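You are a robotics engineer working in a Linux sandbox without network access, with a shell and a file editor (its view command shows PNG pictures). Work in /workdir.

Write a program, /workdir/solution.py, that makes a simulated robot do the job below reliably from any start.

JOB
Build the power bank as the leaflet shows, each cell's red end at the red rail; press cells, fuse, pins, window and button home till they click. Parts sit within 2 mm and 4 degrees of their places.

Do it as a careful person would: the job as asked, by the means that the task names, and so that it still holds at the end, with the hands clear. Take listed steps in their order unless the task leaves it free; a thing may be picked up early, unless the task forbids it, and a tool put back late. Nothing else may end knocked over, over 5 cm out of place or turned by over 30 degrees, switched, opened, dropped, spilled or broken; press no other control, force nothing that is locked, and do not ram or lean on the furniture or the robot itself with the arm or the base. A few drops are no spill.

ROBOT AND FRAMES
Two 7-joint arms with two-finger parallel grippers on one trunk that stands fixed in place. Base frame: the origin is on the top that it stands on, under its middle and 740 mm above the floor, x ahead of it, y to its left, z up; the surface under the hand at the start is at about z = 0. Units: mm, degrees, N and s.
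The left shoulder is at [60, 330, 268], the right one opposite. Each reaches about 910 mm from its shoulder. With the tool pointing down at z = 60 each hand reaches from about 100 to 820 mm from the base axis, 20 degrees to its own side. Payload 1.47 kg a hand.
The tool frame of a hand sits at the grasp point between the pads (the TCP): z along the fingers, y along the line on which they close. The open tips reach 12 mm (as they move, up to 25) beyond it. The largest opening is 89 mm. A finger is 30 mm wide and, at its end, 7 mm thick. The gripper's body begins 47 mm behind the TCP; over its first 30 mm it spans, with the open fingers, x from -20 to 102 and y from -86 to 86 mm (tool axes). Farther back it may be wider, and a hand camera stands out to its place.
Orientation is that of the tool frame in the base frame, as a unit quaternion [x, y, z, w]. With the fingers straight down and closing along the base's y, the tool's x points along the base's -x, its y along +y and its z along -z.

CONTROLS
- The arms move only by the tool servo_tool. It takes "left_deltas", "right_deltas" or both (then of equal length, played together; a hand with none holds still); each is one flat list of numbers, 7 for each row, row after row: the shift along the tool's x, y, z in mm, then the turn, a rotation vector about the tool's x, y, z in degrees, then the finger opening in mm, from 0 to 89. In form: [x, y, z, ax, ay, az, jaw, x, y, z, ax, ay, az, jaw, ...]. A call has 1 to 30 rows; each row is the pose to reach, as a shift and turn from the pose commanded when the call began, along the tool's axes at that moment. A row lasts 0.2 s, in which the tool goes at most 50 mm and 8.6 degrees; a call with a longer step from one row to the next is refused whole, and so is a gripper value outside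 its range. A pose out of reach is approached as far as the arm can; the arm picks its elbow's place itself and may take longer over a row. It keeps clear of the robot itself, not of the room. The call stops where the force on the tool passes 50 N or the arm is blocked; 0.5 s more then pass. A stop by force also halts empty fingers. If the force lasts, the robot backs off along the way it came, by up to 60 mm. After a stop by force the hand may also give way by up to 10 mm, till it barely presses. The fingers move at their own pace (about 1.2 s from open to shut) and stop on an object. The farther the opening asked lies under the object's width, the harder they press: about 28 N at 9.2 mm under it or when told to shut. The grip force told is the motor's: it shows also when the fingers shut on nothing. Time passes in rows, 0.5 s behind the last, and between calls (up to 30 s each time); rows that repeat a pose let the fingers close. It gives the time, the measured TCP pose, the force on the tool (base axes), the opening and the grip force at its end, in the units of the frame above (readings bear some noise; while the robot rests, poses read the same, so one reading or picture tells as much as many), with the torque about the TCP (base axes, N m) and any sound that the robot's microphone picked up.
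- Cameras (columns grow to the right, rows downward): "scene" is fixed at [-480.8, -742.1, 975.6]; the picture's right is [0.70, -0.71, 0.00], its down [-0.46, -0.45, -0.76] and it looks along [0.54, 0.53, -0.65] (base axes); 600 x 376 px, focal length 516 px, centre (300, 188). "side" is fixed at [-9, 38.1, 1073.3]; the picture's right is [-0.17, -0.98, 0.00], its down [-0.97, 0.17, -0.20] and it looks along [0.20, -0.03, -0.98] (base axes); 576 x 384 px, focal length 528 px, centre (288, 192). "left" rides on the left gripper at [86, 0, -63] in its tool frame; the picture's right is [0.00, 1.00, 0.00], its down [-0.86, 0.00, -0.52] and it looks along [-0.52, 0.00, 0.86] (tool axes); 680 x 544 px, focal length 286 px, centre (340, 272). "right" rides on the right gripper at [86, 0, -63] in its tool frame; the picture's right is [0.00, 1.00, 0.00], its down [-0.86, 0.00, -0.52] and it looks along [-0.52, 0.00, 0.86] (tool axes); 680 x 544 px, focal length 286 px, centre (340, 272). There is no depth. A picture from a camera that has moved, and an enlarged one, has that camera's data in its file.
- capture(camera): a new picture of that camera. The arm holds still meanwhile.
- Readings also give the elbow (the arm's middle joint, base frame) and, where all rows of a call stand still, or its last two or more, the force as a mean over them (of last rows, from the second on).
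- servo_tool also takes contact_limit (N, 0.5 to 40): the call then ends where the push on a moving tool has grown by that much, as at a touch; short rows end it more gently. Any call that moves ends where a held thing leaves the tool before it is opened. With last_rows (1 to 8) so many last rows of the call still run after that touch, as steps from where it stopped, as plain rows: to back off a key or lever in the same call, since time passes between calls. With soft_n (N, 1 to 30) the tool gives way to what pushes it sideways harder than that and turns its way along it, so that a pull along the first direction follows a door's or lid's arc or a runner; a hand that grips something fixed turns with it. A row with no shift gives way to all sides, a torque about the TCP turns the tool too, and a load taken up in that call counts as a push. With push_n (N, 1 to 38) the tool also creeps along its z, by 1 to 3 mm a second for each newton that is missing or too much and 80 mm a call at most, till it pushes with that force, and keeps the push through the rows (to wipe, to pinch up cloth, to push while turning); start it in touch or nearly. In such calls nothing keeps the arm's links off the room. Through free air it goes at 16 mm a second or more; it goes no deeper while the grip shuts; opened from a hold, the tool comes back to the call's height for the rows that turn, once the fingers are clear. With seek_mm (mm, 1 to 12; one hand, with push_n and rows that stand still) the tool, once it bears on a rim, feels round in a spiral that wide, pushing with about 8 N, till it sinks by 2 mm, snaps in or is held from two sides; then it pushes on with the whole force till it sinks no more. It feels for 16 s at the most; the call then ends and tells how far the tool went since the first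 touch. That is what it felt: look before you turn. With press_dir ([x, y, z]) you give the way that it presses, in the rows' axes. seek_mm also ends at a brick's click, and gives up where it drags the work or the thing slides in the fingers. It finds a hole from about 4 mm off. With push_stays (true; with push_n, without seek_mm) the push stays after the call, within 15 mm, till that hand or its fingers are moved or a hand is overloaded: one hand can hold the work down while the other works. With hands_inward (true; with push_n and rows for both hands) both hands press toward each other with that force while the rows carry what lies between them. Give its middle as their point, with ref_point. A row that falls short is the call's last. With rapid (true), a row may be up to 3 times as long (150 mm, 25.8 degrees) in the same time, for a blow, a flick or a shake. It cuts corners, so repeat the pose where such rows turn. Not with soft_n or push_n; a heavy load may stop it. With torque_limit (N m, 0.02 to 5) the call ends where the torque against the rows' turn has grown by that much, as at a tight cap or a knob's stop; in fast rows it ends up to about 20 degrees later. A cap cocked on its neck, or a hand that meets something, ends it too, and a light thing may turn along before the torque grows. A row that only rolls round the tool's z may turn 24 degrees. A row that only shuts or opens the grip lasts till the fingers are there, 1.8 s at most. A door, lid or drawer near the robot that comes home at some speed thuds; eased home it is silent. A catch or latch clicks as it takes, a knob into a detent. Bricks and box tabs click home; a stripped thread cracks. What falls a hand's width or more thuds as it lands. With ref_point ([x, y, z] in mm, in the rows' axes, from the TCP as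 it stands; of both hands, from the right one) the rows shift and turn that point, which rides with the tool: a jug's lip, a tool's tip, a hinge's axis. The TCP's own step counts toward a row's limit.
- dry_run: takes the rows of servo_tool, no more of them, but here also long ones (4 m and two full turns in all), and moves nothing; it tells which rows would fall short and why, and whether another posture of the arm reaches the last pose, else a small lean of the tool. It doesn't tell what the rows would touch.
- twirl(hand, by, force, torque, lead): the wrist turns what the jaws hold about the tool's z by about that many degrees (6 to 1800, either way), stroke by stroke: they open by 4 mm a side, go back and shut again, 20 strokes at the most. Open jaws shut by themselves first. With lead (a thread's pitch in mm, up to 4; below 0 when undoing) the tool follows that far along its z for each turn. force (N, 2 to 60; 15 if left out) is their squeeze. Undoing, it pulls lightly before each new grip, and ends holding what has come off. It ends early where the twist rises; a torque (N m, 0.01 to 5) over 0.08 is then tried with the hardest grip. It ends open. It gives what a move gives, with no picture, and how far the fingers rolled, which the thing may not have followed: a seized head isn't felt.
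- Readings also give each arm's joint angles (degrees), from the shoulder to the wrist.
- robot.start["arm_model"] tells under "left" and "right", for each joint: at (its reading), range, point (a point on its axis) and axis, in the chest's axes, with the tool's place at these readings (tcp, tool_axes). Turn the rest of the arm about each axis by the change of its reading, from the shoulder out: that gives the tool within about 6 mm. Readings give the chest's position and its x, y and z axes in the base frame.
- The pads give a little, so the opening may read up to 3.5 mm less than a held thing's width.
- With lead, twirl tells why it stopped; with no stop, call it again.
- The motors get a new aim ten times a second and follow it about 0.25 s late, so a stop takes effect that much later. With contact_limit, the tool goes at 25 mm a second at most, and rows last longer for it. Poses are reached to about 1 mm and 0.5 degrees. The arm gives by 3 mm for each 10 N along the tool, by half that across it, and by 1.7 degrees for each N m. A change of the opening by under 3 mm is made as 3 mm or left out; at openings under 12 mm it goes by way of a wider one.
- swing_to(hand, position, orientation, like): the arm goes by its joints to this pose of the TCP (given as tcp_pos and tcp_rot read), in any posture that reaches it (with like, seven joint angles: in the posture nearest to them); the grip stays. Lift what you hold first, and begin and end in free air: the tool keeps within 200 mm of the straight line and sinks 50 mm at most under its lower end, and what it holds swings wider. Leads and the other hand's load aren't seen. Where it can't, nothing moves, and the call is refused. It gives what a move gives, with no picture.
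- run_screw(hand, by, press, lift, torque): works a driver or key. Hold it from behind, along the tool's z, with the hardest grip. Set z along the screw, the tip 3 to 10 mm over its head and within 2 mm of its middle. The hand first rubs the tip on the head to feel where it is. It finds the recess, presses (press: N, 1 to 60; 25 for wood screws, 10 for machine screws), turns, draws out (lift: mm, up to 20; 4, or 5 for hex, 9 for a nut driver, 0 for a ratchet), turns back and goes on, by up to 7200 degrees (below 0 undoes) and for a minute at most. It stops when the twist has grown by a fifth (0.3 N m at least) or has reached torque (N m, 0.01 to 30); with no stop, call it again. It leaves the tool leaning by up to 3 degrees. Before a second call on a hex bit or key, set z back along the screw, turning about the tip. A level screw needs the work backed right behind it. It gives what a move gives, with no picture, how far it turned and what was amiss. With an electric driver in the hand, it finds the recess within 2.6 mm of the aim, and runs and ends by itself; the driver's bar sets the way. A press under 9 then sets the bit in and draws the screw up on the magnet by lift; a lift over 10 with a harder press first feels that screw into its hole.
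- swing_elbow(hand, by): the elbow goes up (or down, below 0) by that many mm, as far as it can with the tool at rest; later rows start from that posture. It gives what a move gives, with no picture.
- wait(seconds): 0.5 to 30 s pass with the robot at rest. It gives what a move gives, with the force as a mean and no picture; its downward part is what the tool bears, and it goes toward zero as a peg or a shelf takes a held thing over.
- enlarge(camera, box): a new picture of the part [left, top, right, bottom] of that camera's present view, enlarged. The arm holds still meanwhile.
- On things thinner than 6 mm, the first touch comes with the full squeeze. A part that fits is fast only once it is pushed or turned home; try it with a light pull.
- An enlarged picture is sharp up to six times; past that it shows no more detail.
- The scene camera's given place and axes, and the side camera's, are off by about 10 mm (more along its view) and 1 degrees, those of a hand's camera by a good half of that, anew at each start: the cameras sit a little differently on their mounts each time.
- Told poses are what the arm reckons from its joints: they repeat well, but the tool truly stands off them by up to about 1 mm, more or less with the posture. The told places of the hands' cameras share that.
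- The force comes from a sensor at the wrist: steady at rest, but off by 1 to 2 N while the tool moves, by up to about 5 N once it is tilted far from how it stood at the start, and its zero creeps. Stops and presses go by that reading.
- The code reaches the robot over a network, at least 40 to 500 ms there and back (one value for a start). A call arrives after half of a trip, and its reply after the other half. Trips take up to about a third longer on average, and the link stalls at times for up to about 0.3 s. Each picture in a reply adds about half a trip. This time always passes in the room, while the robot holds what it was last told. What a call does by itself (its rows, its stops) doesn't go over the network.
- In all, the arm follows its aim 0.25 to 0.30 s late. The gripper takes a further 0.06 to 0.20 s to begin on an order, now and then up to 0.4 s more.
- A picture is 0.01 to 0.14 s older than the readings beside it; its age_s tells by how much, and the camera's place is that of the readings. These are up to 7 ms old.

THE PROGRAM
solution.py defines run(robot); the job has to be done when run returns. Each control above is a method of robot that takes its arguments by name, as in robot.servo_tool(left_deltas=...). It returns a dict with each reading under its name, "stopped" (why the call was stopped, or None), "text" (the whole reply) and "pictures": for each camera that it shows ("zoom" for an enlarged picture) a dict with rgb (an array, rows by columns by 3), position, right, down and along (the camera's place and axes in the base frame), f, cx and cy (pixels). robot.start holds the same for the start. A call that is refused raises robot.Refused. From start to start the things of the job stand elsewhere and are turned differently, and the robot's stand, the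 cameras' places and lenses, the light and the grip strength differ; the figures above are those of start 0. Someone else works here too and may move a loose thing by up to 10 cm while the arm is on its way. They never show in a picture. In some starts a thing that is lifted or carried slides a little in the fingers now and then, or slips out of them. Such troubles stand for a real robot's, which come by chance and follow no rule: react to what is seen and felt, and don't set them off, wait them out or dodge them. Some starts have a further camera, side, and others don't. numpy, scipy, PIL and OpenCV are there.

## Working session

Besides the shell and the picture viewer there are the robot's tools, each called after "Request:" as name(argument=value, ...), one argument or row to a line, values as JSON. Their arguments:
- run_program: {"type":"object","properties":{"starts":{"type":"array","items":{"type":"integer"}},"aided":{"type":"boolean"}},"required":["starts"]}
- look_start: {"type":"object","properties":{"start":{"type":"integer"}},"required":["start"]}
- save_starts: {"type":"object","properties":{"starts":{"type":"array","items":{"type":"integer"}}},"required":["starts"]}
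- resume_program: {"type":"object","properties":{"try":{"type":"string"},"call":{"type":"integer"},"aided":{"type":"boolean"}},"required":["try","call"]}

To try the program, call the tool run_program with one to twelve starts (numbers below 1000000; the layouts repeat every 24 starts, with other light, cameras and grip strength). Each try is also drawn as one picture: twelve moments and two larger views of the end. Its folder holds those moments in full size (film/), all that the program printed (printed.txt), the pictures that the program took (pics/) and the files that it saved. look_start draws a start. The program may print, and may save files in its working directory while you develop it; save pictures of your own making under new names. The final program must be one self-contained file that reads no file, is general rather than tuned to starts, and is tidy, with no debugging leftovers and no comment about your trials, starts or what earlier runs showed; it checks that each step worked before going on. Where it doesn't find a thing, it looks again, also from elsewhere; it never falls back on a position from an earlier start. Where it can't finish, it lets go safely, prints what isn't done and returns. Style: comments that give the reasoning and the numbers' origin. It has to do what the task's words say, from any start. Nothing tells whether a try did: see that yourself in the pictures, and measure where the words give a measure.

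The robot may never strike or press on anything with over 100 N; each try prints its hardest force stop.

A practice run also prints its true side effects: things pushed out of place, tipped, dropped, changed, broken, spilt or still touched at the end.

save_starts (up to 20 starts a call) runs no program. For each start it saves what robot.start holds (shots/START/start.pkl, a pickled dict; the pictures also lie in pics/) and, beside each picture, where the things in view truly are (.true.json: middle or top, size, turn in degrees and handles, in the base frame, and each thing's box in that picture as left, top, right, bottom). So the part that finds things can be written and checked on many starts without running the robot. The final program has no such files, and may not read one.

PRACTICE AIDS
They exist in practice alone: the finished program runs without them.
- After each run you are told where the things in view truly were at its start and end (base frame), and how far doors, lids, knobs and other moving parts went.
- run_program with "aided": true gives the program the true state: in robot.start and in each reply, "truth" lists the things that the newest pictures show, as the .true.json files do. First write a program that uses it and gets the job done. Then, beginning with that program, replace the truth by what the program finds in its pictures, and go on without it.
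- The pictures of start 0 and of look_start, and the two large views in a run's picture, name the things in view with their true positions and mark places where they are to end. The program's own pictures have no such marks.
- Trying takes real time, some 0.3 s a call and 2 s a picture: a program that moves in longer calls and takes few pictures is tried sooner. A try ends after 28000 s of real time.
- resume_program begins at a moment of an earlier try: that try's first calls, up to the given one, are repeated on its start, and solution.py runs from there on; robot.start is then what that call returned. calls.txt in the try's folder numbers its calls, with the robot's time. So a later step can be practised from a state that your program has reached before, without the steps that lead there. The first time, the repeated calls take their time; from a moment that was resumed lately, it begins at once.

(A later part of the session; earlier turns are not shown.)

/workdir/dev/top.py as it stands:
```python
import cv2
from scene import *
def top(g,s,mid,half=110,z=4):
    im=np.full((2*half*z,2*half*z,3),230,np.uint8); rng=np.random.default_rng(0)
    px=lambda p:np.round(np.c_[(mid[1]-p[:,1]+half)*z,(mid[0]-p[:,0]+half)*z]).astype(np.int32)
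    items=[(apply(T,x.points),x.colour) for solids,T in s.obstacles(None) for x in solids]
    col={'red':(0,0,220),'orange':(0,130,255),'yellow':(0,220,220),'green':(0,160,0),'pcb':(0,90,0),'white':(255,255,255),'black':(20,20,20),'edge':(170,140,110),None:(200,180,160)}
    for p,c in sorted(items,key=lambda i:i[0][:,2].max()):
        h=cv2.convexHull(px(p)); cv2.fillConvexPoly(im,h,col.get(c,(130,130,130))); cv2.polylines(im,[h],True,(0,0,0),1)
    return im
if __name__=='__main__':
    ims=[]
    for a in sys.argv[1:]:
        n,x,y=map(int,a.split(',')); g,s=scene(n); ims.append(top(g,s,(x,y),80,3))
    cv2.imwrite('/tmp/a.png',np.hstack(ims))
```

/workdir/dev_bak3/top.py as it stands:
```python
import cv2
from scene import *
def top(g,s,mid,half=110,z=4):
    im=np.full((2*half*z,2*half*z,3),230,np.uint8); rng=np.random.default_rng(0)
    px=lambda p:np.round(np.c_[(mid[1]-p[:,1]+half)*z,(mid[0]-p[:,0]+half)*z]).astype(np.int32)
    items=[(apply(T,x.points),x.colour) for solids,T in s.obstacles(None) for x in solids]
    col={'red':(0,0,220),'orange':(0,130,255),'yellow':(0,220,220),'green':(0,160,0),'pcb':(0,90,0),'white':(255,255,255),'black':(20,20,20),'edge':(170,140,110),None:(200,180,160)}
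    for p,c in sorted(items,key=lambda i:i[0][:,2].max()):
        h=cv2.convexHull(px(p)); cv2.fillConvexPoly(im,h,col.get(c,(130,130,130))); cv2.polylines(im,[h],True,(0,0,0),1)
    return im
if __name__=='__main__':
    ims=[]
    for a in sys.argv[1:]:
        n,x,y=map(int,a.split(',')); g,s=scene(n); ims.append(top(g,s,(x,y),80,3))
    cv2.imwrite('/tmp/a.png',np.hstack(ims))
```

```bash
cd /workdir; cat dev/arm.py
```

```text
#IMPORTS
from vis import *
#END

# The room, as the arms' spheres may use it. The left forearm starts almost against the side wall.
SIDE_WALL_Y, BACK_WALL_X = 492.0, 635.0
SHELF_X, SHELF_Z = 415.0, 640.0
LEAFLET_FOOT_X, LEAFLET_LEAN, LEAFLET_TOP = 412.0, 0.55, 280.0
LEAFLET_Y = (-420.0, 240.0)
FIXTURES = [((0, 0, 0), (0, 0, 60), 52), ((-80, 0, 105), (55, 0, 105), 36), ((-10, 0, 110), (-330, 0, 900), 28),
            ((-300, -70, 900), (-300, 70, 900), 90), ((380, -570, 10), (330, -640, 10), 110)]    # mast, its head, cloth
# Parked, an arm is clear of the work, and its shoulder's bulge is turned away so that the other can reach past its foot.
PARKED = {'left': (115, 40, -120, 130, 10, 55, 0), 'right': (45, -35, -70, 120, -25, 80, 0)}
BERTH = 9.0                                                         # the robot stops this much farther from itself than we do from walls
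FEET = np.array([(60.0, 330.0, 0.0), (60.0, -330.0, 0.0)])          # under the shoulders
CLUTTER_TOP = 48.0                                                  # nothing on the table, the built bank too, is higher


class Failed(Exception):
    """A step that didn't work."""


class NoWay(Failed):
    """An arm can't get there."""


class Slipped(Failed):
    """A part has moved in the fingers or fallen out of them."""


class Refusal(Failed):
    """The robot has refused a call, and has not moved."""


def to_segment(points, a, b):
    a, b = np.asarray(a, float), np.asarray(b, float)
    t = np.clip((points - a) @ (b - a) / max((b - a) @ (b - a), 1e-9), 0, 1)
    return np.linalg.norm(points - a - t[..., None] * (b - a), axis=-1)


def tip_reach(gap):
    """How far the finger tips reach beyond the TCP: they ride on 55 mm links, and reach 12 mm when wide open."""
    return np.sqrt(55.0 ** 2 - (gap / 2 - 9.035) ** 2) - 30.04


def foot_room(tools, gap):
    """How far the hand at each of these poses is from where the robot halts it short of an arm's foot. The hand's
    outermost spots and the two rounded boxes round a foot are fitted to what dry_run tells, to about 4 mm."""
    spots = np.array([(x, a * y, z) for a in (-1, 1) for x, y, z in
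                      ((0, 0.54 * gap, tip_reach(gap) - 13), (1, 38 + 0.38 * gap, -50), (89.5, 4, -80), (-38, 13, -97))])
    points = (spots @ tools[:, :3, :3].transpose(0, 2, 1) + tools[:, None, :3, 3])[:, :, None] - FEET
    return np.min([np.linalg.norm(np.maximum(np.abs(points - middle) - half, 0), axis=-1).min(axis=(1, 2)) - radius
                   for middle, half, radius in (((9, 0, 65), (19, 8, 12), 72), ((2, 0, 180), (7, 0, 100), 78.5))], axis=0)


class Arm:
    """One arm: what it reads, where it has room, and how it gets there."""

    def __init__(self, rig, name):
        self.rig, self.name = rig, name
        self.chain = Chain(rig.robot.start, name)
        self.other = None
        self.jaw = 89.0
        self.load = []                                              # spheres round what the hand holds, in the tool frame
        self.overrun = np.zeros(3)                                  # from where the hand stopped back to where its load fell
        self.aim = self.T                                           # the pose last commanded
        self.parked = False
        self.refused = []                                           # the swings that the robot would not make on this trip
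        self.random = np.random.default_rng(1)
        self.learn()

    def read(self, what):
        return np.array(self.rig.reply[f'{self.name}_{what}'], float)

    @property
    def T(self):
        return pose(Rotation.from_quat(self.read('tcp_rot')).as_matrix(), self.read('tcp_pos'))

    @property
    def q(self):
        return self.read('joint angles')

    @property
    def gap(self):
        return float(self.read('finger_gap'))

    @property
    def span(self):
        """How wide the fingers stand or are about to."""
        return max(self.jaw, self.gap)

    def clearance(self, Q, floor=None, other=None, near=False, jaw=None):
        """The least room in mm that each posture leaves. The hand counts against the table only if a floor height is
        given, and not against the other hand if near. other: the other arm's posture, or False to leave it out.
        jaw: the opening, if not the present one."""
        jaw = self.span if jaw is None else jaw
        C, r, link = self.chain.spheres(Q, jaw, self.load)
        x, y, z = C[..., 0], C[..., 1], C[..., 2]
        hand = link >= 7
        leaflet = np.maximum.reduce([(LEAFLET_FOOT_X + LEAFLET_LEAN * z - x) / np.hypot(1, LEAFLET_LEAN),
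                                     z - LEAFLET_TOP, LEAFLET_Y[0] - y, y - LEAFLET_Y[1]])
        shelf = np.hypot(np.maximum(SHELF_X - x, 0), np.maximum(SHELF_Z - z, 0))
        table = np.where(hand, 1e3 if floor is None else z - floor + 15, z - 35)
        if floor is None:
            leaflet = np.where(link == 8, 1e3, leaflet + 15 * hand)
        room = [SIDE_WALL_Y - y, BACK_WALL_X - x, leaflet, shelf, table]
        room += [to_segment(C, a, b) - radius for a, b, radius in FIXTURES]
        least = (np.minimum.reduce(room) - r)[:, link > 0].min(axis=1)
        least = np.minimum(least, foot_room(self.chain.poses(Q), jaw) + 8)
        at_foot = hand[:, None] & (floor is None)                   # at work beside a foot, that finer measure decides
        i, j = np.nonzero((link[:, None] - link >= 3) & (link != 5) | (link[:, None] >= 7) & (link == 5))
        berth = np.where(at_foot & (link == 0), -15, BERTH * (link <= 1))[i, j]
        least = np.minimum(least, (np.linalg.norm(C[:, i] - C[:, j], axis=2) - r[i] - r[j] - berth).min(axis=1))
        if other is not False:
            D, s, their = self.other.chain.spheres(self.other.q if other is None else other, self.other.span, self.other.load)
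            apart = np.sqrt(np.maximum((C ** 2).sum(2)[..., None] + (D[0] ** 2).sum(1) - 2 * C @ D[0].T, 0)) - r[:, None] - s
            apart -= np.where(at_foot & (their == 0), -15, BERTH * ((link[:, None] < 7) | (their < 7)))
            if near:
                apart[:, (link[:, None] >= 7) & (their >= 7) & ((link[:, None] == 8) | (their == 8))] = 1e3
            least = np.minimum(least, apart.min(axis=(1, 2)))
        return least

    def strain(self, Q, **how):
        """What speaks against each posture: little room, a joint near its end, a stretched elbow, a straight wrist, or an
        upright upper arm with the elbow's axis across the shoulder's. There the servo would throw the arm about."""
        room = self.clearance(Q, **how)
        slack = np.minimum(Q - self.chain.low, self.chain.high - Q).min(axis=1)
        cost = 3 * np.maximum(40 - room, 0) + 3 * np.maximum(20 - slack, 0) + 2 * np.maximum(35 - Q[:, 3], 0)
        knot = np.hypot(Q[:, 1], np.abs(Q[:, 2]) - 90)
        cost += 1.5 * np.maximum(20 - Q[:, 5], 0) + 3 * np.maximum(30 - knot, 0)
        return np.where((room > 8) & (Q[:, 5] > 0) & (knot > 15), cost, np.inf)

    def learn(self, n=5000):
        """Gather postures with room all round, with the tool over the table and pointing down or up to 60 degrees off."""
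        draw = self.random.uniform
        z = unit(np.column_stack([draw(-1.2, 1.2, (n, 2)) * draw(0, 1, (n, 1)) ** 0.5, -np.ones(n)]))
        T = np.array([frame(x, z, p) for x, z, p in zip(draw(-1, 1, (n, 3)), z, draw((60, -480, 20), (470, 470, 330), (n, 3)))])
        seeds = draw((-90, -70, -120, 50, -170, 0, -90), (140, 80, 120, 170, 170, 140, 90), (n, 7))
        Q, _ = self.chain.solve(T, seeds, rounds=25, margin=10)
        self.known = Q[(np.concatenate([self.clearance(part, other=False) for part in np.array_split(Q, 10)]) > 10) & (Q[:, 5] > 0)]
        self.known[:, 6] = 0

    def seeds(self, poses, n):
        """For each pose n known postures that come near it, with the last joint rolled to suit."""
        _, A, p, R = self.chain.forward(self.known)
        off = np.linalg.norm(poses[:, None, :3, 3] - p, axis=2) + 200 * np.linalg.norm(poses[:, None, :3, 2] - R[:, :, 2], axis=2)
        near = np.argsort(off * self.random.uniform(1, 1.8, off.shape), axis=1)[:, :n]
        x = np.einsum('knij,ki->knj', R[near], poses[:, :3, 0])
        Q = self.known[near]
        Q[..., 6] = np.degrees(np.arctan2(x[..., 1], x[..., 0])) * np.sign(A[0, 6] @ R[0, :, 2])
        return Q.reshape(-1, 7)

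    def postures(self, options, tries=16, start=None, **how):
        """For several runs of poses: the postures at a run's first pose from which the tool can be servoed through the
        rest, best first, as (costs, which run, postures). start: the posture that the arm comes from."""
        options = np.asarray(options)
        start = self.q if start is None else start
        run = np.repeat(np.arange(len(options)), tries)
        seeds = self.seeds(options[:, -1], tries)
        seeds[::tries] = start
        Q, ok = self.chain.solve(options[run, -1], seeds, rounds=25, margin=7)
        Q, run, cost = Q[ok], run[ok], np.zeros(ok.sum())
        for k in reversed(range(options.shape[1])):
            if len(Q):
                before = Q
                Q, ok = self.chain.solve(options[run, k], Q, rounds=15)
                cost = np.maximum(cost, self.strain(Q, **how))
                ok &= (np.abs(Q - before).max(axis=1) < 45) & np.isfinite(cost)
                Q, run, cost = Q[ok], run[ok], cost[ok]
        cost = cost + np.abs(Q - start) @ (1, 1, 0.7, 1, 0.6, 0.6, 0.25) / 6
        order = np.argsort(cost)
        return cost[order], run[order], Q[order]

    def swingable(self, Q):
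        """Whether swing_to will keep to each posture: it looks for another where the hand is high, a joint is near its
        end, the wrist is nearly straight, or the upper arm is upright, leans far out or far back under an open elbow."""
        Q = np.atleast_2d(Q)
        slack = np.minimum(Q - self.chain.low, self.chain.high - Q).min(axis=1)
        return ((self.chain.forward(Q)[2][:, 2] < 390) & (slack > 15) & (Q[:, 5] > 25) & (np.abs(np.abs(Q[:, 1]) - 50) < 40)
                & (Q[:, 1] > np.minimum(-55, 89 - Q[:, 3])))

    def strays(self, q):
        """The posture and those that swing_to may take for it: it moves the elbow's circle by up to 8 degrees."""
        P, A, p, _ = self.chain.forward(q)
        idle = np.linalg.svd(np.hstack([np.cross(A[0], p - P[0]), 200 * A[0]]).T)[2][-1]
        return q + np.outer((0, -8, 8), idle / np.abs(idle).max())

    def free(self, a, b, floor=CLUTTER_TOP + 8):
        """Whether a swing from a to b has room. A start that is tighter than asked may be left, but not made tighter."""
        t = np.linspace(0, np.abs(b - a).max(), int(np.abs(b - a).max() / 4) + 2)
        for end, need in zip(self.strays(b), (14, 5, 5)):
            room = self.clearance(np.linspace(a, end, len(t)), floor)
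            if (room < np.minimum(need, room[0] - 2 + 0.1 * t)).any():
                return False
        return self.stations(a, b) is not None

    def stations(self, a, b):
        """Where to halt on the joint-straight way from a to b so that the tool stays near a straight line in between,
        as swing_to asks; None if a halt would fall on a posture that it doesn't keep to. Nor does it keep to that way
        if a load would tip by 50 degrees on it, or clearly more than at its end."""
        Q = np.linspace(a, b, 25)
        (_, _, p, R), fit_to_halt, at, halts = self.chain.forward(Q), self.swingable(Q), 0, []

        def direct(i, k):
            tips = np.degrees(np.arccos(np.clip(R[i:k + 1, 2] @ R[i, 2], -1, 1))) * bool(self.load)
            return (to_segment(p[i:k + 1], p[i], p[k]).max() < 150 and p[i:k + 1, 2].min() > min(p[i, 2], p[k, 2]) - 30
                    and tips.max() < np.clip(tips[-1] + 7, 20, 42)
                    and all(np.abs(Q[[i, k]] - ends).max() > 0.3 * np.ptp(ends, axis=0).max() for ends in self.refused))

        while at < 24:
            at = next((k for k in range(24, at, -1) if fit_to_halt[k] and direct(at, k)), None)
            if at is None:
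                return None
            halts.append(Q[at])
        return halts

    def route(self, goal):
        """Postures to go through, joint-straight, from here to the goal: two trees of random steps grown till they meet."""
        start = self.q
        if self.free(start, goal):
            return [goal]
        trees = [[(start, None)], [(goal, None)]]
        for k in range(900):
            grown, facing = trees[k % 2], trees[1 - k % 2]
            aim = start + (goal - start) * self.random.random() + self.random.normal(0, 8 + k / 8, 7)
            i = int(np.argmin([np.linalg.norm(q - aim) for q, _ in grown]))
            q = grown[i][0] + (aim - grown[i][0]) * min(1, 60 / np.linalg.norm(aim - grown[i][0]))
            if not self.swingable(q)[0] or self.clearance(q, CLUTTER_TOP + 8)[0] < 14 or not self.free(grown[i][0], q):
                continue
            grown.append((q, i))
            j = int(np.argmin([np.linalg.norm(p - q) for p, _ in facing]))
            if not self.free(*(q, facing[j][0])[::1 if k % 2 == 0 else -1]):
                continue
            halves = []
            for tree, i in zip(trees, (len(grown) - 1, j) if k % 2 == 0 else (j, len(grown) - 1)):
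                halves.append([])
                while i is not None:
                    halves[-1].append(tree[i][0])
                    i = tree[i][1]
            path, short = halves[0][::-1] + halves[1], []
            while len(path) > 1:
                i = next((i for i in range(len(path) - 1, 1, -1) if self.free(path[0], path[i])), 1)
                path = path[i:]
                short.append(path[0])
            return short
        return None

    def swing(self, q):
        """Swing to q; whether the arm got to that very posture."""
        aim = self.chain.pose_of(q)
        self.parked = False
        q0 = self.q  #DEV
        try:
            reply = self.rig.call('swing_to', hand=self.name, position=aim[:3, 3].tolist(),
                                  orientation=Rotation.from_matrix(aim[:3, :3]).as_quat().tolist(), like=q.tolist())
        except Refusal:
            print('SWING REFUSED', self.name, q0.round(1).tolist(), q.round(1).tolist(), self.other.q.tolist(), self.jaw, self.other.jaw)  #DEV
            self.refused.append(np.array([self.q, q]))
            return False
        self.aim = self.T
        SWINGS.append((self.name, q0, q, self.q, self.other.q, self.jaw, self.other.jaw))  #DEV
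        if np.abs(self.q - q).max() > 8: print('SWING OFF', self.name, np.round(q), self.q - np.round(q))  #DEV
        if reply['stopped']:
            raise Failed(f"the {self.name} arm was stopped: {reply['stopped']}")
        return np.abs(self.q - q).max() < 10

    def rows(self, poses):
        steps = inv(self.aim) @ np.array(poses)
        rows = np.column_stack([steps[:, :3, 3], Rotation.from_matrix(steps[:, :3, :3]).as_rotvec(degrees=True), [self.jaw] * len(steps)])
        return {self.name + '_deltas': rows.ravel().tolist()}

    def permitted(self, poses):
        """Whether the robot, which keeps clear of itself by rules of its own, would servo through these poses."""
        text = self.rig.call('dry_run', **self.rows(poses))['text']
        print('   dry', self.name, text if 'fall short' in text else 'ok')  #DEV
        return 'fall short' not in text

    def servo(self, poses, jaw=None, bearing=False, **options):
        """Go through these poses. Rows count from the pose last commanded, which is never told: it is reckoned from the
        readings, which scatter round it by 0.3 mm, unless the hand is bearing on something."""
        if jaw is not None:
            self.jaw = float(np.clip(jaw, 0, 89))
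        self.parked = self.parked and distance(poses[-1], self.aim) < 1
        reply = self.rig.call('servo_tool', **self.rows(poses), **options)
        astray = reply['stopped'] or not bearing and (distance(poses[-1], self.T) > 1.2 or angle_between(poses[-1], self.T) > 0.7)
        self.aim = between(poses[-1], self.T, 1 if astray else 0 if bearing else 0.3)
        return reply

    def steps(self, A, B, step):
        n = int(np.clip(np.ceil(max(distance(A, B) / step, angle_between(A, B) / 7)), 1, 30))
        return [between(A, B, k / n) for k in range(1, n + 1)]

    def line(self, T, jaw=None, step=25.0, **options):
        return self.servo(self.steps(self.aim, T, step), jaw, **options)

    def set_jaw(self, jaw):
        return self.servo([self.aim], jaw, bearing=True)

    def open_wide(self, jaws=(89, 65, 45)):
        """Open the fingers as far as there is room for them: they hide least from the camera then."""
        need = min(5, self.clearance(self.q)[0] - 1)
        jaw = next((jaw for jaw in jaws if self.clearance(self.q, jaw=jaw)[0] > need), 0)
        if jaw > self.jaw:
            self.set_jaw(jaw)

    def foresee(self, poses, q=None):
        """The postures that servoing through these poses leads to, as far as it gets, and whether it gets through.
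        The servo moves the joints as little as it can."""
        Q, A = ([self.q], self.aim) if q is None else ([q], self.chain.pose_of(q))
        for B in poses:
            for T in self.steps(A, B, 30):
                q, ok = self.chain.solve(T, Q[-1], rounds=8)
                if not ok[0] or np.abs(q[0] - Q[-1]).max() > 20:
                    return np.array(Q), False
                Q.append(q[0])
            A = B
        return np.array(Q), True

    def ease(self, q):
        """A posture fit for swinging that the servo links with q by a straight line, or None."""
        T = self.chain.pose_of(q)
        T = T @ spin(EZ, np.clip(q[6], -150, 150) - q[6])
        for spot, lean in (((330, 150, 200), 0), ((450, 70, 270), 0), ((400, 250, 220), 0), ((260, 60, 200), 0), ((330, 150, 200), 1)):
            axes = T if lean else frame(T[:3, 0] - 0.5 * T[:3, 2] * np.sign(T[2, 0]), -EZ)
            way, _ = self.foresee([pose(axes[:3, :3], np.multiply(spot, (1, self.chain.side, 1)))], q)
            room = self.clearance(way)
            for k in np.nonzero(self.swingable(way) & (np.minimum.accumulate(room) > min(8, room[0] - 2)))[0]:
                if (self.clearance(self.strays(way[k]), CLUTTER_TOP + 8) > (16, 8, 8)).all():
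                    return way[k]
        return None

    def lowest(self, T):
        """The height of the lowest point of the fingers and their load, with the tool at T."""
        spheres = [((x, y * (self.span / 2 + 7), tip_reach(self.span)), 0) for x in (-16, 16) for y in (-1, 1)] + self.load
        return min(apply(T, centre)[2] - radius for centre, radius in spheres)

    def glide(self, poses, limit=np.inf, **how):
        """Servo straight to the first of these poses, if all the way through the rest stays under that strain."""
        way, through = self.foresee(poses)
        strain, room = self.strain(way, **how), self.clearance(way, **how)
        tight = strain >= limit + 30
        leaving = np.logical_and.accumulate(tight & (room > min(room[0] - 3, 8)))          # a tight start may be left
        if not through or strain[-1] >= limit or (tight & ~leaving).any() or room.min() < 28 and not self.permitted(poses):
            return False
        if distance(self.aim, poses[0]) > 0.5 or angle_between(self.aim, poses[0]) > 0.3:
            if self.line(poses[0], step=30)['stopped']:
                raise Failed(f"the {self.name} arm was stopped on its way: {self.rig.reply['stopped']}")
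        return True

    def swing_near(self, q):
        """Swing to q, or to a posture near it from which the servo can go on. False if there is no way."""
        goal, out = self.ease(q), self.ease(self.q)
        if goal is None:
            return False
        if out is not None and not self.free(self.q, goal):
            self.glide([self.chain.pose_of(out)])
        self.refused = []
        for _ in range(6):                                          # after a refusal or another posture: plan anew from there
            path = self.route(goal)
            if path is None:
                return False
            halts = [halt for a, b in zip([self.q, *path], path) for halt in self.stations(a, b) or [b]]
            if all(self.swing(halt) for halt in halts) or distance(self.T, self.chain.pose_of(goal)) < 10 and not self.refused:
                return True
        return False

    def travel(self, poses, **how):
        """Bring the tool to the first of these poses, in a posture from which it can be servoed through the rest: in a
        straight line where that leaves room, else by the joints."""
        self.rise()
        if self.glide(poses, 25, **how):
            return
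        _, _, Q = self.postures([poses], tries=40, **how)
        if len(Q) and self.glide(poses, self.strain(Q[:1], **how)[0] + 25, **how):
            return
        tried = []
        for q in Q:
            if len(tried) < 5 and all(np.abs(q - p).max() > 12 for p in tried):
                tried.append(q)
                if self.swing_near(q) and self.glide(poses, **how):
                    return
        if not self.glide(poses, **how):
            print('NOWAY', self.name, len(Q), len(tried), poses[0][:3, 3], poses[-1][:3, 3])  #DEV
            raise NoWay(f'there is no way for the {self.name} arm')

    def travel_any(self, runs, **how):
        """Travel to the first of these runs that there is a way to; returns its number."""
        for k, poses in enumerate(runs):
            with contextlib.suppress(NoWay):
                self.travel(poses, **how)
                return k
        raise NoWay(f'there is no way for the {self.name} arm')

    def lift(self, height, step=25.0):
        """Lift the hand by that much: straight up or, beside an arm's foot, slanting away from it."""
        outward = unit((self.aim[:3, 3] - FEET[int(self.aim[1, 3] < 0)]) * (1, 1, 0))
        for slant in (0, 0.2, 0.4, 0.7):
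            goal = shift(*height * (EZ + slant * outward)) @ self.aim
            room = foot_room(np.array([self.aim, *self.steps(self.aim, goal, 5)]), self.span)
            if room.min() > min(room[0] - 0.5, 8):
                break
        self.line(goal, step=step)

    def rise(self):
        """Lift the hand till it is above everything on the table."""
        missing = CLUTTER_TOP + 12 - self.lowest(self.aim)
        if missing > 1:
            self.lift(missing)

    def park(self):
        if not self.parked:
            self.rise()
            goal = np.r_[PARKED[self.name][:6], np.clip(self.q[6], -140, 140)]
            if not self.swing_near(goal):
                self.travel([self.chain.pose_of(goal)])
                self.swing_near(goal)
            if np.abs(self.q - goal).max() > 8: print('PARK OFF', self.name, self.q - goal)  #DEV
            self.parked = True


class Rig:
    """The robot with its two arms and its latest readings."""

    def __init__(self, robot, kind=Arm):
        self.robot, self.reply, self.clicks = robot, robot.start, 0
        self.left, self.right = self.arms = kind(self, 'left'), kind(self, 'right')
        self.left.other, self.right.other = self.right, self.left

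    def call(self, control, **arguments):
        """Use one of the robot's controls, count the clicks that it hears, and see that the hands still hold their parts."""
        self.calls = getattr(self, 'calls', 0) + 1  #DEV
        starts = [hand.read('tcp_pos') for hand in self.arms]
        try:
            reply = getattr(self.robot, control)(**arguments)
        except self.robot.Refused as refusal:
            raise Refusal(f'{control} was refused: {refusal}') from None
        if control == 'dry_run': return reply  #DEV
        self.clicks += sum(line.startswith('heard') and ('snap' in line or 'click' in line) for line in reply['text'].splitlines())
        if 'heard' in reply['text'] or reply['stopped'] and 'as was asked' not in reply['stopped']: print('   !!', self.calls, control, [l for l in reply['text'].splitlines() if l.startswith('heard')], reply['stopped'])  #DEV
        if 'would meet' in reply['text']: print('   !! would meet', self.calls, [(h.name, reply[h.name + '_joint angles'], h.clearance(np.array(reply[h.name + '_joint angles'])).round()) for h in self.arms], 0)  #DEV
        self.truth = reply.get('truth')  #DEV
        if 'left_tcp_pos' in reply:
            self.reply = reply
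        for hand, start in zip(self.arms, starts):
            if hand.load and (hand.gap < hand.jaw + 1.2 or f'({hand.name} hand): the held thing left' in str(reply['stopped'])):
                way = start - hand.read('tcp_pos')
                hand.load, hand.aim, hand.overrun = [], hand.T, way * min(0.5, 35 / (np.linalg.norm(way) + 1))
                raise Slipped(f'the {hand.name} hand has lost its part')
        return reply
```

```bash
cd /workdir; cat dev/grip.py
```

```text
#IMPORTS
from find import *
#END

# A grip is the box between the two pads in the part's frame, the axis along which they close, and a cost.
Grip = namedtuple('Grip', 'x y z axis cost')
# homes: where the part goes in the case. The heights count from there: at entry it first meets the case, under sunk it
# is surely on its way in, and from drop it may be let go. force: how hard it is pushed while it is held.
# top: the height of the face on which it is pressed till it clicks; None if it is only laid in.
Fitting = namedtuple('Fitting', 'grips homes entry sunk drop force top')
FITTINGS = {
    'case': Fitting([Grip((-20, 20), (-41, 41), (0, 12), 1, 0)], [], 0, 0, 0, 0, None),
    'board': Fitting([Grip((-12, 12), (-16, 16), (3, 14.5), 1, 0), Grip((-13, 13), (-15, 15), (0, 8.5), 0, 0)],
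                     [shift(67.9, -16.85, 3)], 11, 5.2, 3.5, 3, None),
    'torch': Fitting([Grip((-9, 9), (-8, 8), (2, 14.5), 1, 0), Grip((-13, 13), (-7, 6), (0.5, 14.5), 0, 2)],
                     [shift(67.9, 24.9, 3)], 11, 5.2, 3.5, 3, None),
    'fuse': Fitting([Grip((-9, 9), (-2.6, 2.6), (0, 12.1), 1, 0), Grip((-9.4, 9.4), (-2.6, 2.6), (0, 12.1), 0, 0)],
                    [shift(68, 8, 11)], 6.5, 4.5, 3, 15, 12.15),
    'cell': Fitting([Grip((-8.5, 8.5), (-4, 4), (-32.5, 32.5), 2, 0), Grip((0, 0), (-9, 9), (-14, 14), 1, 0)],
                    [frame(EX, EY, (x, 0, 12)) for x in BAYS], 15, 11, 13, 0, 9),
    'pad': Fitting([Grip((-14, 14), (-6, 6), (0, 5), 1, 0)], [shift(-16.55, 20 * a, 21) for a in SIDES], 4, 2.5, 1.5, 0, None),
    'lid': Fitting([Grip((-30, 7), (-6.5, 6.5), (18, 27), 1, 0)], [shift(0, 0, 12)], 13, 1.5, 0, 4, None),
    'pin': Fitting([Grip((0, 0), (-6.8, 6.8), (0, 12.5), 1, 0), Grip((0, 0), (-2.5, 2.5), (-11.5, 0), 1, 2),
                    Grip((-2, 2), (-1, 1), (-12, 13.05), 2, 8)], [shift(x, y, 15.5) for x, y in CORNERS], 12, 7, 4, 11, 13.05),
    'window': Fitting([Grip((-11, 11), (-11.9, 11.9), (0, 6), 1, 0), Grip((-11.9, 11.9), (-11, 11), (0, 6), 0, 0)],
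                      [shift(68, -17.8, 30)], 3, 2, 0, 19, 6.3),
    'button': Fitting([Grip((0, 0), (-7.4, 7.4), (0, 7.5), 1, 0), Grip((0, 0), (-2.95, 2.95), (-5, 0), 1, 2),
                       Grip((-2, 2), (-1, 1), (-5, 7.9), 2, 8)], [shift(67.9, 18.05, 30)], 5, 3.3, 1, 11, 7.9)}
ASIDE = [0] + [a * x for x in (3, 6, 7.5, 9, 10.5, 12, 13.2, 14.3, 15.5, 17, 20) for a in SIDES]     # from the pads' middle

# Grasps that differ only by a shift of the part between the pads: its poses in the tool frame, and their costs.
# Rough ones don't meet its faces squarely, so that it may turn as the fingers close.
Grasps = namedtuple('Grasps', 'width local costs rough', defaults=(False,))
# Those grasps with the part at one pose: the tool's poses, their costs, and for a home the heights of letting go.
Way = namedtuple('Way', 'grasps tools costs drops home', defaults=(None, None))


def opening(width):
    """How wide the fingers stand round a part: 3 mm clear on each side, and not under the 12 mm that they reach directly."""
    return max(width + 6.0, 12.5) if width else 0.0


@functools.lru_cache(None)
def hand_points(width):
    """Points on the outside of the room that the hand takes up as it closes on that width. They are 4 mm apart, so
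    that nothing slips between them."""
    def rim(half, corner, end, back):
        points = [(half - corner + corner * np.cos(a), end - corner + corner * np.sin(a)) for a in (0, np.pi / 4, np.pi / 2)]
        points += [(half, z) for z in np.arange(end - corner - 4, end - back, -4)] + [(x, end) for x in np.arange(1.7, half - corner - 1, 3.5)]
        return [(a * x, z) for x, z in points for a in SIDES]

    tip, shut, wide = tip_reach(width), width / 2, opening(width) / 2
    layers = [(rim(14.7, 2.9, tip - 1.2, 12), [shut + 0.3]), (rim(16, 3.8, tip, 36), np.linspace(shut + 2, wide + 7, 3)),
              (rim(7.8, 5.5, tip - 7.9, 24), [wide + 10.5, wide + 14]), (rim(19, 2, tip - 37, 4), [wide + 12, wide + 24]),
              ([(x, -47) for x in range(-20, 103, 15)], [0, 25]), ([(x, -47) for x in (-20, 0, 20)], [wide + 30, wide + 42]),
              ([(-42, -80), (-59, -100), (-45, -130), (110, -65)], [0, 15]), ([(-25, -280), (25, -280)], [25])]
    return np.array([(x, a * y, z) for outline, ys in layers for x, z in outline for y in ys for a in SIDES])


def tightness(gap):
    """The cost of passing something by this gap. Places are known to half a mm, so 3 mm are plenty."""
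    return np.where(gap > 0.45, 2 * np.maximum(3 - gap, 0) ** 2, np.inf)


def crowding(tools, width, things):
    """What speaks against the hand closing at each of these poses, among these things on the table."""
    points = hand_points(width) @ tools[:, :3, :3].transpose(0, 2, 1) + tools[:, None, :3, 3]
    feet = np.min([foot_room(tools @ shift(z=-back), opening(width)) for back in (0, 30, 60)], axis=0)     # on its way down too
    cost = tightness(points[..., 2].min(axis=1)) + np.where(feet > 0.5, 0.3 * np.maximum(12 - feet, 0) ** 2, np.inf)
    ok = np.isfinite(cost)
    if ok.any():
        cost[ok] += tightness(gaps(points[ok], things, 3)).sum(axis=0)
    return cost


def on_pad(x, z, tip):
    """How far inside the pads' outline these points of the tool's middle plane lie."""
    return np.minimum.reduce([14.7 - np.abs(x), tip - 1.2 - z, (11.8 + tip - np.abs(x) - z) / np.sqrt(2)])


def shallowness(bite):
    """The cost of a grasp that reaches this far onto the part. One of 8 mm still holds after a slide of a few mm."""
    return np.where(bite > 1.6, 2 * np.maximum(5 - bite, 0) ** 2 + np.maximum(8 - bite, 0), np.inf)


def midway(grip):
    """Points all over the face that lies midway between the pads."""
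    bounds = np.array(grip[:3], float)
    bounds[grip.axis] = bounds[grip.axis].mean()
    return np.unique(np.stack(np.meshgrid(*[np.linspace(a, b, 9) for a, b in bounds]), axis=-1).reshape(-1, 3), axis=0)


@functools.lru_cache(None)
def all_grasps(part):
    """The grasps that a part offers: for each grip the approaches all round, 15 degrees apart, the camera on either side."""
    found = []
    for grip in FITTINGS[part.name].grips:
        face, across = midway(grip), np.eye(3)[grip.axis]
        width, middle = float(np.ptp(grip[grip.axis])), np.mean(grip[:3], axis=1)
        wider = [([s], np.eye(4)) for s in part.solids if np.abs((s.points - middle) @ across).max() > width / 2 + 1]
        tip = tip_reach(width)
        rolls = range(0, 360, 15) if part.period else [0] if grip.axis == 2 else range(0, 181, 15)
        for roll, side in [(roll, side) for roll in rolls for side in SIDES]:
            z = turn(across, roll) @ (EX if grip.axis == 2 else -EZ)
            R = np.array([np.cross(side * across, z), side * across, z]).round(6)
            first = ((face - middle) @ z).min()
            local = np.array([pose(R, (x, 0, tip - 1.2 - bite - first) - R @ middle)
                              for x in ASIDE for bite in (2.3, 3.1, 4, 5, 6.5, 8, 10, 12)])
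            x, _, z = np.moveaxis(face @ R.T + local[:, None, :3, 3], 2, 0)
            inside = on_pad(x, z, tip)
            bite, covered = inside.max(axis=1), inside > 0
            centre = (x * covered).sum(axis=1) / np.maximum(covered.sum(axis=1), 1)
            lever = np.abs(centre - (R @ part.middle)[0] - local[:, 0, 3])
            costs = grip.cost + shallowness(bite) + 0.15 * np.abs(centre) + 0.2 * lever + 4 * (1 - covered.mean(axis=1))
            costs += 0.3 * tightness(gaps((hand_points(width) - local[:, None, :3, 3]) @ R, wider, 3)).sum(axis=0)
            ok = np.isfinite(costs)
            if ok.any():
                found.append(Grasps(width, local[ok], costs[ok]))
    return found


def rough_grasps(part, random):
    """Grasps from any side on a small part as it lies. The fingers straddle as much of it as is in their way."""
    core, found = np.vstack([midway(grip) for grip in FITTINGS[part.name].grips if grip.cost < 5]), []
    outside = part.skin[::len(part.skin) // 400 + 1]
    for yaw, tilt, roll in random.uniform((0, -50, -20), (360, 50, 20), (2000 * (part.radius < 25), 3)):
        R = (down(yaw, tilt) @ turn(EX, roll * random.random())).T @ part.T[:3, :3]
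        (x, y, z), (u, _, w) = R @ outside.T, R @ core.T
        spots = np.array([(a - u.mean(), -w.mean() - depth) for a in ASIDE for depth in (0, 1, 2, 3, 4.5)])       # from the tips' middle
        bite = on_pad(u + spots[:, :1], w + spots[:, 1:], 1.2).max(axis=1)
        spots, bite = spots[bite > 1.6], bite[bite > 1.6]
        met = on_pad(x + spots[:, :1], z + spots[:, 1:], 1.2) > -2.8
        low, high = np.where(met, y, np.inf).min(axis=1), np.where(met, y, -np.inf).max(axis=1)
        widths = 2 * np.ceil((high - low) / 2)
        for width in set(widths):
            ok = widths == width
            places = np.column_stack([spots[ok, 0], -(low + high)[ok] / 2, spots[ok, 1] + tip_reach(width) - 1.2])
            found.append(Grasps(width, np.array([pose(R, p) for p in places]), 15 + shallowness(bite[ok]) + 0.3 * width, True))
    return found


def way(grasps, T, things, steepest=50):
    """The grasps on a part at pose T; None if the hand has no room or leans by more than steepest degrees."""
    R = T[:3, :3] @ grasps.local[0, :3, :3].T
    lean, roll = np.degrees(np.arccos(np.clip(-R[2, 2], -1, 1))), np.degrees(np.arcsin(min(abs(R[2, 1]), 1)))
    if lean > steepest or roll > 35:
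        return None
    tools = T @ np.linalg.inv(grasps.local)
    costs = grasps.costs + (lean / 15) ** 2 + (roll / 8) ** 2 + crowding(tools, grasps.width, things)
    return Way(grasps, tools, costs) if np.isfinite(costs).any() else None


def pickings(part, choice, things):
    """The ways to take up a part where it lies, by these grasps. A round part is the same at any turn about its axis."""
    poses = [part.T]
    if not part.period:
        level = frame(EZ if abs(part.T[2, 2]) < 0.95 else EX, part.T[:3, 2], part.T[:3, 3])
        poses = [level @ spin(EZ, a) for a in range(0, 360, 15)]
    return [w for grasps in choice for T in ([part.T] if grasps.rough else poses) if (w := way(grasps, T, things))]


def settings(grasps, base, seat, drop, things, steepest, per_mm=1.5):
    """The way to set a part down at base @ seat by these grasps, each let go as low as the fingers allow, or None."""
    drops, costs = np.linspace(drop, 0, int(np.ceil(drop / 2)) + 1), []
    for height in drops:
        found = way(grasps._replace(costs=0 * grasps.costs), base @ shift(z=height) @ seat, things, steepest)
        if found is None:
            break
        costs.append(found.costs + per_mm * height)
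    if costs:
        return Way(grasps, base @ seat @ np.linalg.inv(grasps.local), np.min(costs, axis=0), drops[np.argmin(costs, axis=0)], seat)
    return None


def placings(part, choice, case, homes, things):
    """The ways to set a part into these homes of the case by these grasps. A cell rests 7 mm up till it is pressed, so
    that letting go higher costs it little."""
    return [w for grasps in choice for home in homes for angle in range(0, 360, part.period or 30)
            if (w := settings(grasps, case, home @ spin(EZ, angle), FITTINGS[part.name].drop, things, 47, 0.5 if part.name == 'cell' else 1.5))]


def heights(grasps):
    """How low and how high the finger plates reach along the part's z axis, for each grasp."""
    tip = tip_reach(grasps.width)
    z = (np.array([(x, 0, h) for x in (-16, 16) for h in (tip, tip - 40)]) - grasps.local[:, None, :3, 3]) @ grasps.local[0, :3, 2]
    return z.min(axis=1), z.max(axis=1)


def upright(grasps):
    """Whether these grasps come straight down the part's z axis."""
    return grasps.local[0, 2, 2] < -0.999


def gives(part, grasps):
    """Whether a hand with these grasps leaves the top of a small part to the other: it comes from below, or from the
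    side with its camera below."""
    x, _, z = grasps.local[0, :3, 2]
    return part.radius < 25 and (x < -0.985 or z > 0.985)


def sharing(giving, taking):
    """What speaks against each pair of two hands' grasps on one part; the second hand takes it from above."""
    return tightness(heights(taking)[0] - heights(giving)[1][:, None] - 0.2)


def run_to(tool, height=CLUTTER_TOP + 12):
    """The tool's poses for coming down along its axis, from above everything on the table."""
    back = max((height + 8 - apply(tool, (0, 0, 25))[2]) / -tool[2, 2], 20)
    return [tool @ shift(z=-back), tool]


def touching(part, tools, direction):
    """These poses of the shut hand, each brought in along that direction till it touches the part, and how far short
    of the given pose that is; inf if it passes by."""
    skin, tips, short = apply(part.T, part.skin[::len(part.skin) // 400 + 1]), hand_points(0), np.full(len(tools), 40.0)
    for _ in range(12):
        R, p = tools[:, :3, :3], tools[:, None, :3, 3] - short[:, None, None] * direction
        gap = np.minimum(gaps((skin - p) @ R, [(fingers(0.0), np.eye(4))], 15).min(axis=0),
                         gaps(tips @ R.transpose(0, 2, 1) + p, [(part.solids, part.T)], 15).min(axis=0))
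        short -= gap
    return np.array([shift(*-s * direction) @ T for s, T in zip(short, tools)]), np.where(gap < 0.5, short, np.inf)


def pressings(part):
    """Poses in which the shut finger tips rest on top of a part, with either end or their middle, and their costs.
    A round part would roll rather than come along."""
    spots = apply(part.T, part.solids[0].middle) + lattice(6, 3, [50])
    spots[:, 2] -= [depth_to([(part.solids, part.T)], spot, -EZ[None])[0] for spot in spots]
    top = spots[spots[:, 2] > spots[:, 2].max() - 1].mean(axis=0)
    tools, short = touching(part, np.array([pose(R, top - R @ (x, 0, tip_reach(0))) for R in map(down, range(0, 360, 30)) for x in (-11, 0, 11)]), -EZ)
    return tools, 2 * np.abs(short) + (5 if part.period else np.inf)


def pushings(part, angle, random):
    """Poses in which the shut fingers stand 3 mm behind a part to push it in this direction, and their costs. It follows
    best where they meet it broadside, low and in the middle."""
    tips, floor = np.vstack([s.points for s in fingers(0.0)]), apply(part.T, part.points)[:, 2].min()
    (ahead, across, _), body = turn(EZ, angle).T, apply(part.T, part.solids[0].middle)
    tools, costs = [], []
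    for askew, tilt, aside, z in random.uniform((-32, -48, -9, floor + 1.2), (32, 48, 9, body[2] + 2), (600, 4)):
        R = down(angle + askew + random.choice((-90, 90)), tilt)
        spots = tips @ R.T
        low = spots[spots[:, 2] < spots[:, 2].min() + 4]
        tools.append(pose(R, (*body[:2], z) + aside * across - np.r_[low[:, :2].mean(axis=0), low[:, 2].min()]))
        costs.append((askew / 10) ** 2 + 1.5 * abs(aside) + 1.5 * (z - floor))
    tools, short = touching(part, np.array(tools), ahead)
    return shift(*-3 * ahead) @ tools, np.where(np.isfinite(short), costs, np.inf)


def spheres_round(part):
    """Spheres that cover a held part, in the tool frame."""
    low, high = part.points.min(axis=0), part.points.max(axis=0)
    counts = np.ceil((high - low) / 42).astype(int)
    size = (high - low) / counts
    return [(apply(part.local, low + size * np.add(k, 0.5)), np.linalg.norm(size) / 2) for k in np.ndindex(*counts)]
```

```bash
cd /workdir; for r in 031_start27 036_start51 036_start48 036_start54 031_start30; do echo "## $r"; awk '/^==== 12/,/^==== 16/' runs/$r/log.txt | grep -E "^====|^drag|^inspect|^grasp|FAILED|^dragged" | cut -c1-170 | grep -B1 -A3 -E "^drag " | head -24; done; cd dev; python3 top.py 3,140,300 0,130,380 6,130,380
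```

```text
## 031_start27
inspect pin 0.96 [150.26 297.12  10.66] [150.07 296.68  11.05] tilt 90.0
drag pin right 170 [  0. -12.   0.] [-0.01  0.48 -0.88] [0.84 0.48 0.26]
dragged #1200 1816.1 right [169.1, 285.9, 41.6] F [-1.4, -0.3, 1.4] gap 0.0 21.2 
inspect pin 1.0 [227.45 317.84   6.54] [226.81 317.57   6.94] tilt 90.0
grasp right 25.05 [-10.5   -0.53  20.65] [0. 1. 0.]
--
inspect pin 1.01 [210.8  152.95  10.62] [209.88 150.18  10.84] tilt 90.0
drag pin left 230 [-6.   10.39  0.  ] [-0.42  0.23 -0.88] [-0.   -0.97 -0.26]
dragged #1351 2046.2 left [201.2, 168.3, 43.6] F [-0.8, 0.5, 3.6] gap 0.0 22.4 
inspect pin 1.01 [359.67 244.18  10.72] [358.43 245.22  10.89] tilt 90.0
grasp right 13.6 [-1.46  0.   22.95] [-0.97 -0.   -0.26]
--
inspect pin 0.96 [149.19 292.86  10.63] [149.15 292.95  11.06] tilt 90.0
drag pin left 202 [ 12.   -20.78   0.  ] [-0.71  0.   -0.71] [-0.71  0.    0.71]
FAILED the fingers did not come to rest on the pin
inspect pin 1.01 [203.27 160.48  10.93] [211.95 154.54  10.83] tilt 90.0
grasp right 13.6 [-10.42   0.    21.41] [0.71 0.   0.71]
--
inspect pin 0.96 [149.3  293.15  11.01] [149.71 293.37  12.02] tilt 93.0
drag pin right 163 [52.  0.  0.] [-0.01  0.48 -0.88] [-0.84 -0.48 -0.26]
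dragged #1816 2675.6 right [213.8, 293.1, 45.6] F [-0.8, 0.1, -0.4] gap 0.0 22.6 
inspect pin 0.9 [149.54 292.9   10.29] [148.91 293.44  10.73] tilt 90.0
drag pin right 169 [  0. -12.   0.] [-0.01  0.48 -0.88] [-0.84 -0.48 -0.26]
dragged #1871 2747.9 right [169.4, 281.6, 42.0] F [-0.8, -0.2, 1.4] gap 0.0 22.7 
## 036_start51
inspect pin 0.96 [149.2  297.56  11.12] [148.69 297.38  11.87] tilt 93.0
drag pin right top 141 [148.69 297.38  11.87] [  0. -60.   0.] [-0.17  0.3  -0.94] [ 0.47 -0.81 -0.34]
dragged #938 1433.3 right [158.6, 231.6, 38.7] F [0.3, 0.2, -0.7] gap 0.0 22.7 ['head pan, tilt: [-5.4, 66.0]']
inspect pin 1.01 [148.73 296.33  11.28] [148.07 295.69  10.9 ] tilt 90.0
drag pin right top 144 [148.07 295.69  10.9 ] [  0. -60.   0.] [-0.17  0.3  -0.94] [ 0.47 -0.81 -0.34]
dragged #983 1506.7 right [158.0, 229.3, 38.6] F [0.1, 0.0, -1.0] gap 0.0 22.8 ['head pan, tilt: [-5.4, 66.0]']
inspect pin 0.94 [149.07 294.1   11.18] [148.72 292.88  11.9 ] tilt 92.0
drag pin right top 147 [148.72 292.88  11.9 ] [ 12.   -20.78   0.  ] [-0.42  0.31 -0.85] [0.   0.94 0.34]
dragged #1037 1593.4 right [176.0, 266.3, 37.7] F [-0.2, -0.1, -0.9] gap 0.0 22.3 ['head pan, tilt: [-5.4, 66.0]']
inspect pin 0.96 [150.81 286.43  12.8 ] [150.6  285.96  12.23] tilt 92.0
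grasp left 13.6 [ 2.09  0.   25.96] [ 0.87  0.   -0.5 ]
## 036_start48
inspect pin 1.0 [141.16 374.28   9.85] [139.66 374.2    6.7 ] tilt 90.0
drag pin right top 55 [139.66 374.2    6.7 ] [60.  0.  0.] [-0.48  0.21 -0.85] [ 0.81  0.47 -0.34]
dragged #834 1321.8 right [222.7, 379.7, 29.4] F [-0.4, 0.2, 0.5] gap 0.0 22.6 
inspect pin 1.01 [135.66 198.31   6.44] [135.49 197.96   6.61] tilt 90.0
drag pin right push 33 [135.49 197.96   6.61] [-31.5  -54.56   0.  ] [-0.48 -0.21 -0.85] [ 0.81 -0.47 -0.34]
dragged #885 1423.3 right [103.0, 168.2, 33.2] F [-0.1, -0.2, 0.3] gap 0.0 22.7 
inspect pin 0.96 [372.23 375.68   6.75] [372.02 374.15   6.69] tilt 90.0
grasp left 5.0 [-18.95   0.    19.37] [-1. -0. -0.]
--
inspect pin 1.0 [138.04 375.63   6.28] [138.61 375.12   6.8 ] tilt 90.0
drag pin right top 50 [138.61 375.12   6.8 ] [60.  0.  0.] [-0.48  0.21 -0.85] [ 0.81  0.47 -0.34]
dragged #1090 1759.0 right [222.5, 379.8, 28.6] F [-0.2, -0.4, 0.3] gap 0.0 22.9 
inspect pin 1.01 [135.15 195.75   6.54] [135.43 195.55   6.79] tilt 90.0
drag pin left push 28 [135.43 195.55   6.79] [-31.5  -54.56   0.  ] [-0.06  0.52 -0.85] [ 0.81 -0.47 -0.34]
dragged #1137 1851.8 left [100.1, 157.0, 34.2] F [0.0, 0.6, -0.3] gap 0.0 22.7 
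inspect pin 1.0 [140.68 374.77   6.71] [140.94 374.55   6.8 ] tilt 90.0
drag pin right top 49 [140.94 374.55   6.8 ] [60.  0.  0.] [-0.48  0.21 -0.85] [ 0.81  0.47 -0.34]
dragged #1185 1951.5 right [224.8, 380.3, 31.3] F [-0.2, -0.2, 0.7] gap 0.0 23.5 
inspect pin 0.99 [134.37 191.37   6.67] [134.54 191.05   6.77] tilt 90.0
grasp right 25.05 [12.   -0.53 20.65] [0. 1. 0.]
--
inspect pin 1.0 [140.84 374.63   5.94] [141.35 374.49   6.79] tilt 90.0
drag pin right top 59 [141.35 374.49   6.79] [60.  0.  0.] [-0.48  0.21 -0.85] [ 0.81  0.47 -0.34]
dragged #1332 2214.0 right [224.3, 380.0, 31.0] F [-0.3, -0.7, 0.6] gap 0.0 22.4 
## 036_start54
inspect pin 0.99 [142.85 379.75  10.52] [141.31 380.11   6.88] tilt 90.0
drag pin right top 46 [141.31 380.11   6.88] [ 31.18 -18.     0.  ] [-0.48  0.21 -0.85] [ 0.81  0.47 -0.34]
dragged #960 1705.9 right [190.9, 356.8, 27.0] F [0.9, 0.7, 1.3] gap 0.0 23.0 ['head pan, tilt: [-0.8, 64.9]']
inspect pin 1.02 [202.38 204.8   11.17] [202.95 204.52  10.89] tilt 90.0
grasp left 13.6 [-18.72   0.    13.71] [0.71 0.   0.71]
--
inspect pin 1.01 [159.33 230.07  11.25] [160.16 231.34  11.02] tilt 90.0
drag pin right push 118 [160.16 231.34  11.02] [ 7.5  12.99  0.  ] [-0.48 -0.21 -0.85] [ 0.81 -0.47 -0.34]
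dragged #1126 2021.8 right [156.7, 232.9, 37.9] F [0.1, 1.0, 2.0] gap 0.0 22.7 ['head pan, tilt: [-0.8, 64.9]']
inspect pin 0.88 [147.97 375.93  10.52] [146.47 375.66   6.63] tilt 90.0
drag pin left top 66 [146.47 375.66   6.63] [ 31.18 -18.     0.  ] [-0.48  0.21 -0.85] [ 0.81  0.47 -0.34]
dragged #1173 2116.4 left [195.0, 353.7, 30.2] F [0.0, 0.3, -0.2] gap 0.0 22.8 ['head pan, tilt: [-0.8, 64.9]']
inspect pin 1.0 [168.75 243.1   10.59] [165.09 240.86  10.86] tilt 90.0
grasp right 25.05 [10.5  -0.53 22.55] [0. 1. 0.]
--
inspect pin 1.01 [146.11 376.65   6.85] [146.46 375.99   6.82] tilt 90.0
drag pin right top 57 [146.46 375.99   6.82] [ 31.18 -18.     0.  ] [-0.48  0.21 -0.85] [ 0.81  0.47 -0.34]
dragged #1399 2536.1 right [196.7, 352.5, 29.0] F [0.2, 0.8, 1.7] gap 0.0 22.6 ['head pan, tilt: [-0.8, 64.9]']
inspect pin 1.01 [148.23 375.67   7.24] [148.74 374.61   6.88] tilt 90.0
drag pin right top 84 [148.74 374.61   6.88] [ 31.18 -18.     0.  ] [-0.48  0.21 -0.85] [ 0.81  0.47 -0.34]
dragged #1440 2628.1 right [198.8, 351.9, 28.2] F [-0.1, 0.7, 1.9] gap 0.0 22.8 ['head pan, tilt: [-0.8, 64.9]']
inspect pin 1.0 [151.15 373.36   9.18] [149.71 373.08   6.83] tilt 90.0
drag pin left top 58 [149.71 373.08   6.83] [48.  0.  0.] [-0.48  0.21 -0.85] [ 0.81  0.47 -0.34]
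dragged #1482 2722.8 left [214.8, 368.6, 30.9] F [-0.4, 0.4, 0.4] gap 0.0 22.6 ['head pan, tilt: [-0.8, 64.9]']
## 031_start30
inspect pin 1.0 [159.67 229.63  10.5 ] [159.82 229.21  10.76] tilt 90.0
drag pin right 156 [  0. -12.   0.] [ 0.  0. -1.] [ 1. -0.  0.]
dragged #911 1643.8 right [155.2, 212.0, 40.2] F [0.1, -0.1, -0.2] gap 0.0 17.5 
inspect pin 1.0 [142.42 380.09   6.5 ] [142.27 379.3    6.84] tilt 90.0
drag pin right 159 [ 31.18 -18.     0.  ] [-0.25  0.41 -0.88] [0.48 0.84 0.26]
FAILED the fingers did not come to rest on the pin
inspect pin 0.95 [203.32 203.39  10.51] [203.86 203.6   10.72] tilt 90.0
grasp right 13.6 [-18.72   0.    13.71] [0.71 0.   0.71]
--
inspect pin 0.99 [142.13 379.13   6.92] [142.96 378.94   6.76] tilt 90.0
drag pin right 160 [ 31.18 -18.     0.  ] [-0.25  0.41 -0.88] [0.48 0.84 0.26]
FAILED the fingers did not come to rest on the pin
inspect pin 0.89 [164.33 229.82  10.71] [164.43 230.57  10.7 ] tilt 90.0
grasp right 13.6 [-14.41   0.    18.71] [0.87 0.   0.5 ]
--
inspect pin 0.95 [164.47 230.08  10.72] [164.29 230.03  10.93] tilt 90.0
drag pin left 185 [ 0. 12.  0.] [-0.42  0.23 -0.88] [-0.   -0.97 -0.26]
dragged #1347 2294.7 left [163.5, 244.5, 44.1] F [-0.7, 0.3, 3.3] gap 0.0 18.3 
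inspect pin 1.01 [142.9  379.53   6.81] [143.22 379.58   6.73] tilt 90.0
FAILED no hand can bring the pin home
inspect pin 1.0 [163.24 233.96  10.07] [162.93 234.31  10.77] tilt 90.0
drag pin left 176 [ 8.   13.86  0.  ] [-0.41  0.25 -0.88] [ 0.84  0.48 -0.26]
dragged #1437 2428.0 left [162.8, 237.9, 43.3] F [1.2, -0.5, -1.5] gap 0.0 16.2 
inspect pin 1.0 [143.22 379.58   6.73] [142.73 379.28   6.81] tilt 90.0
```

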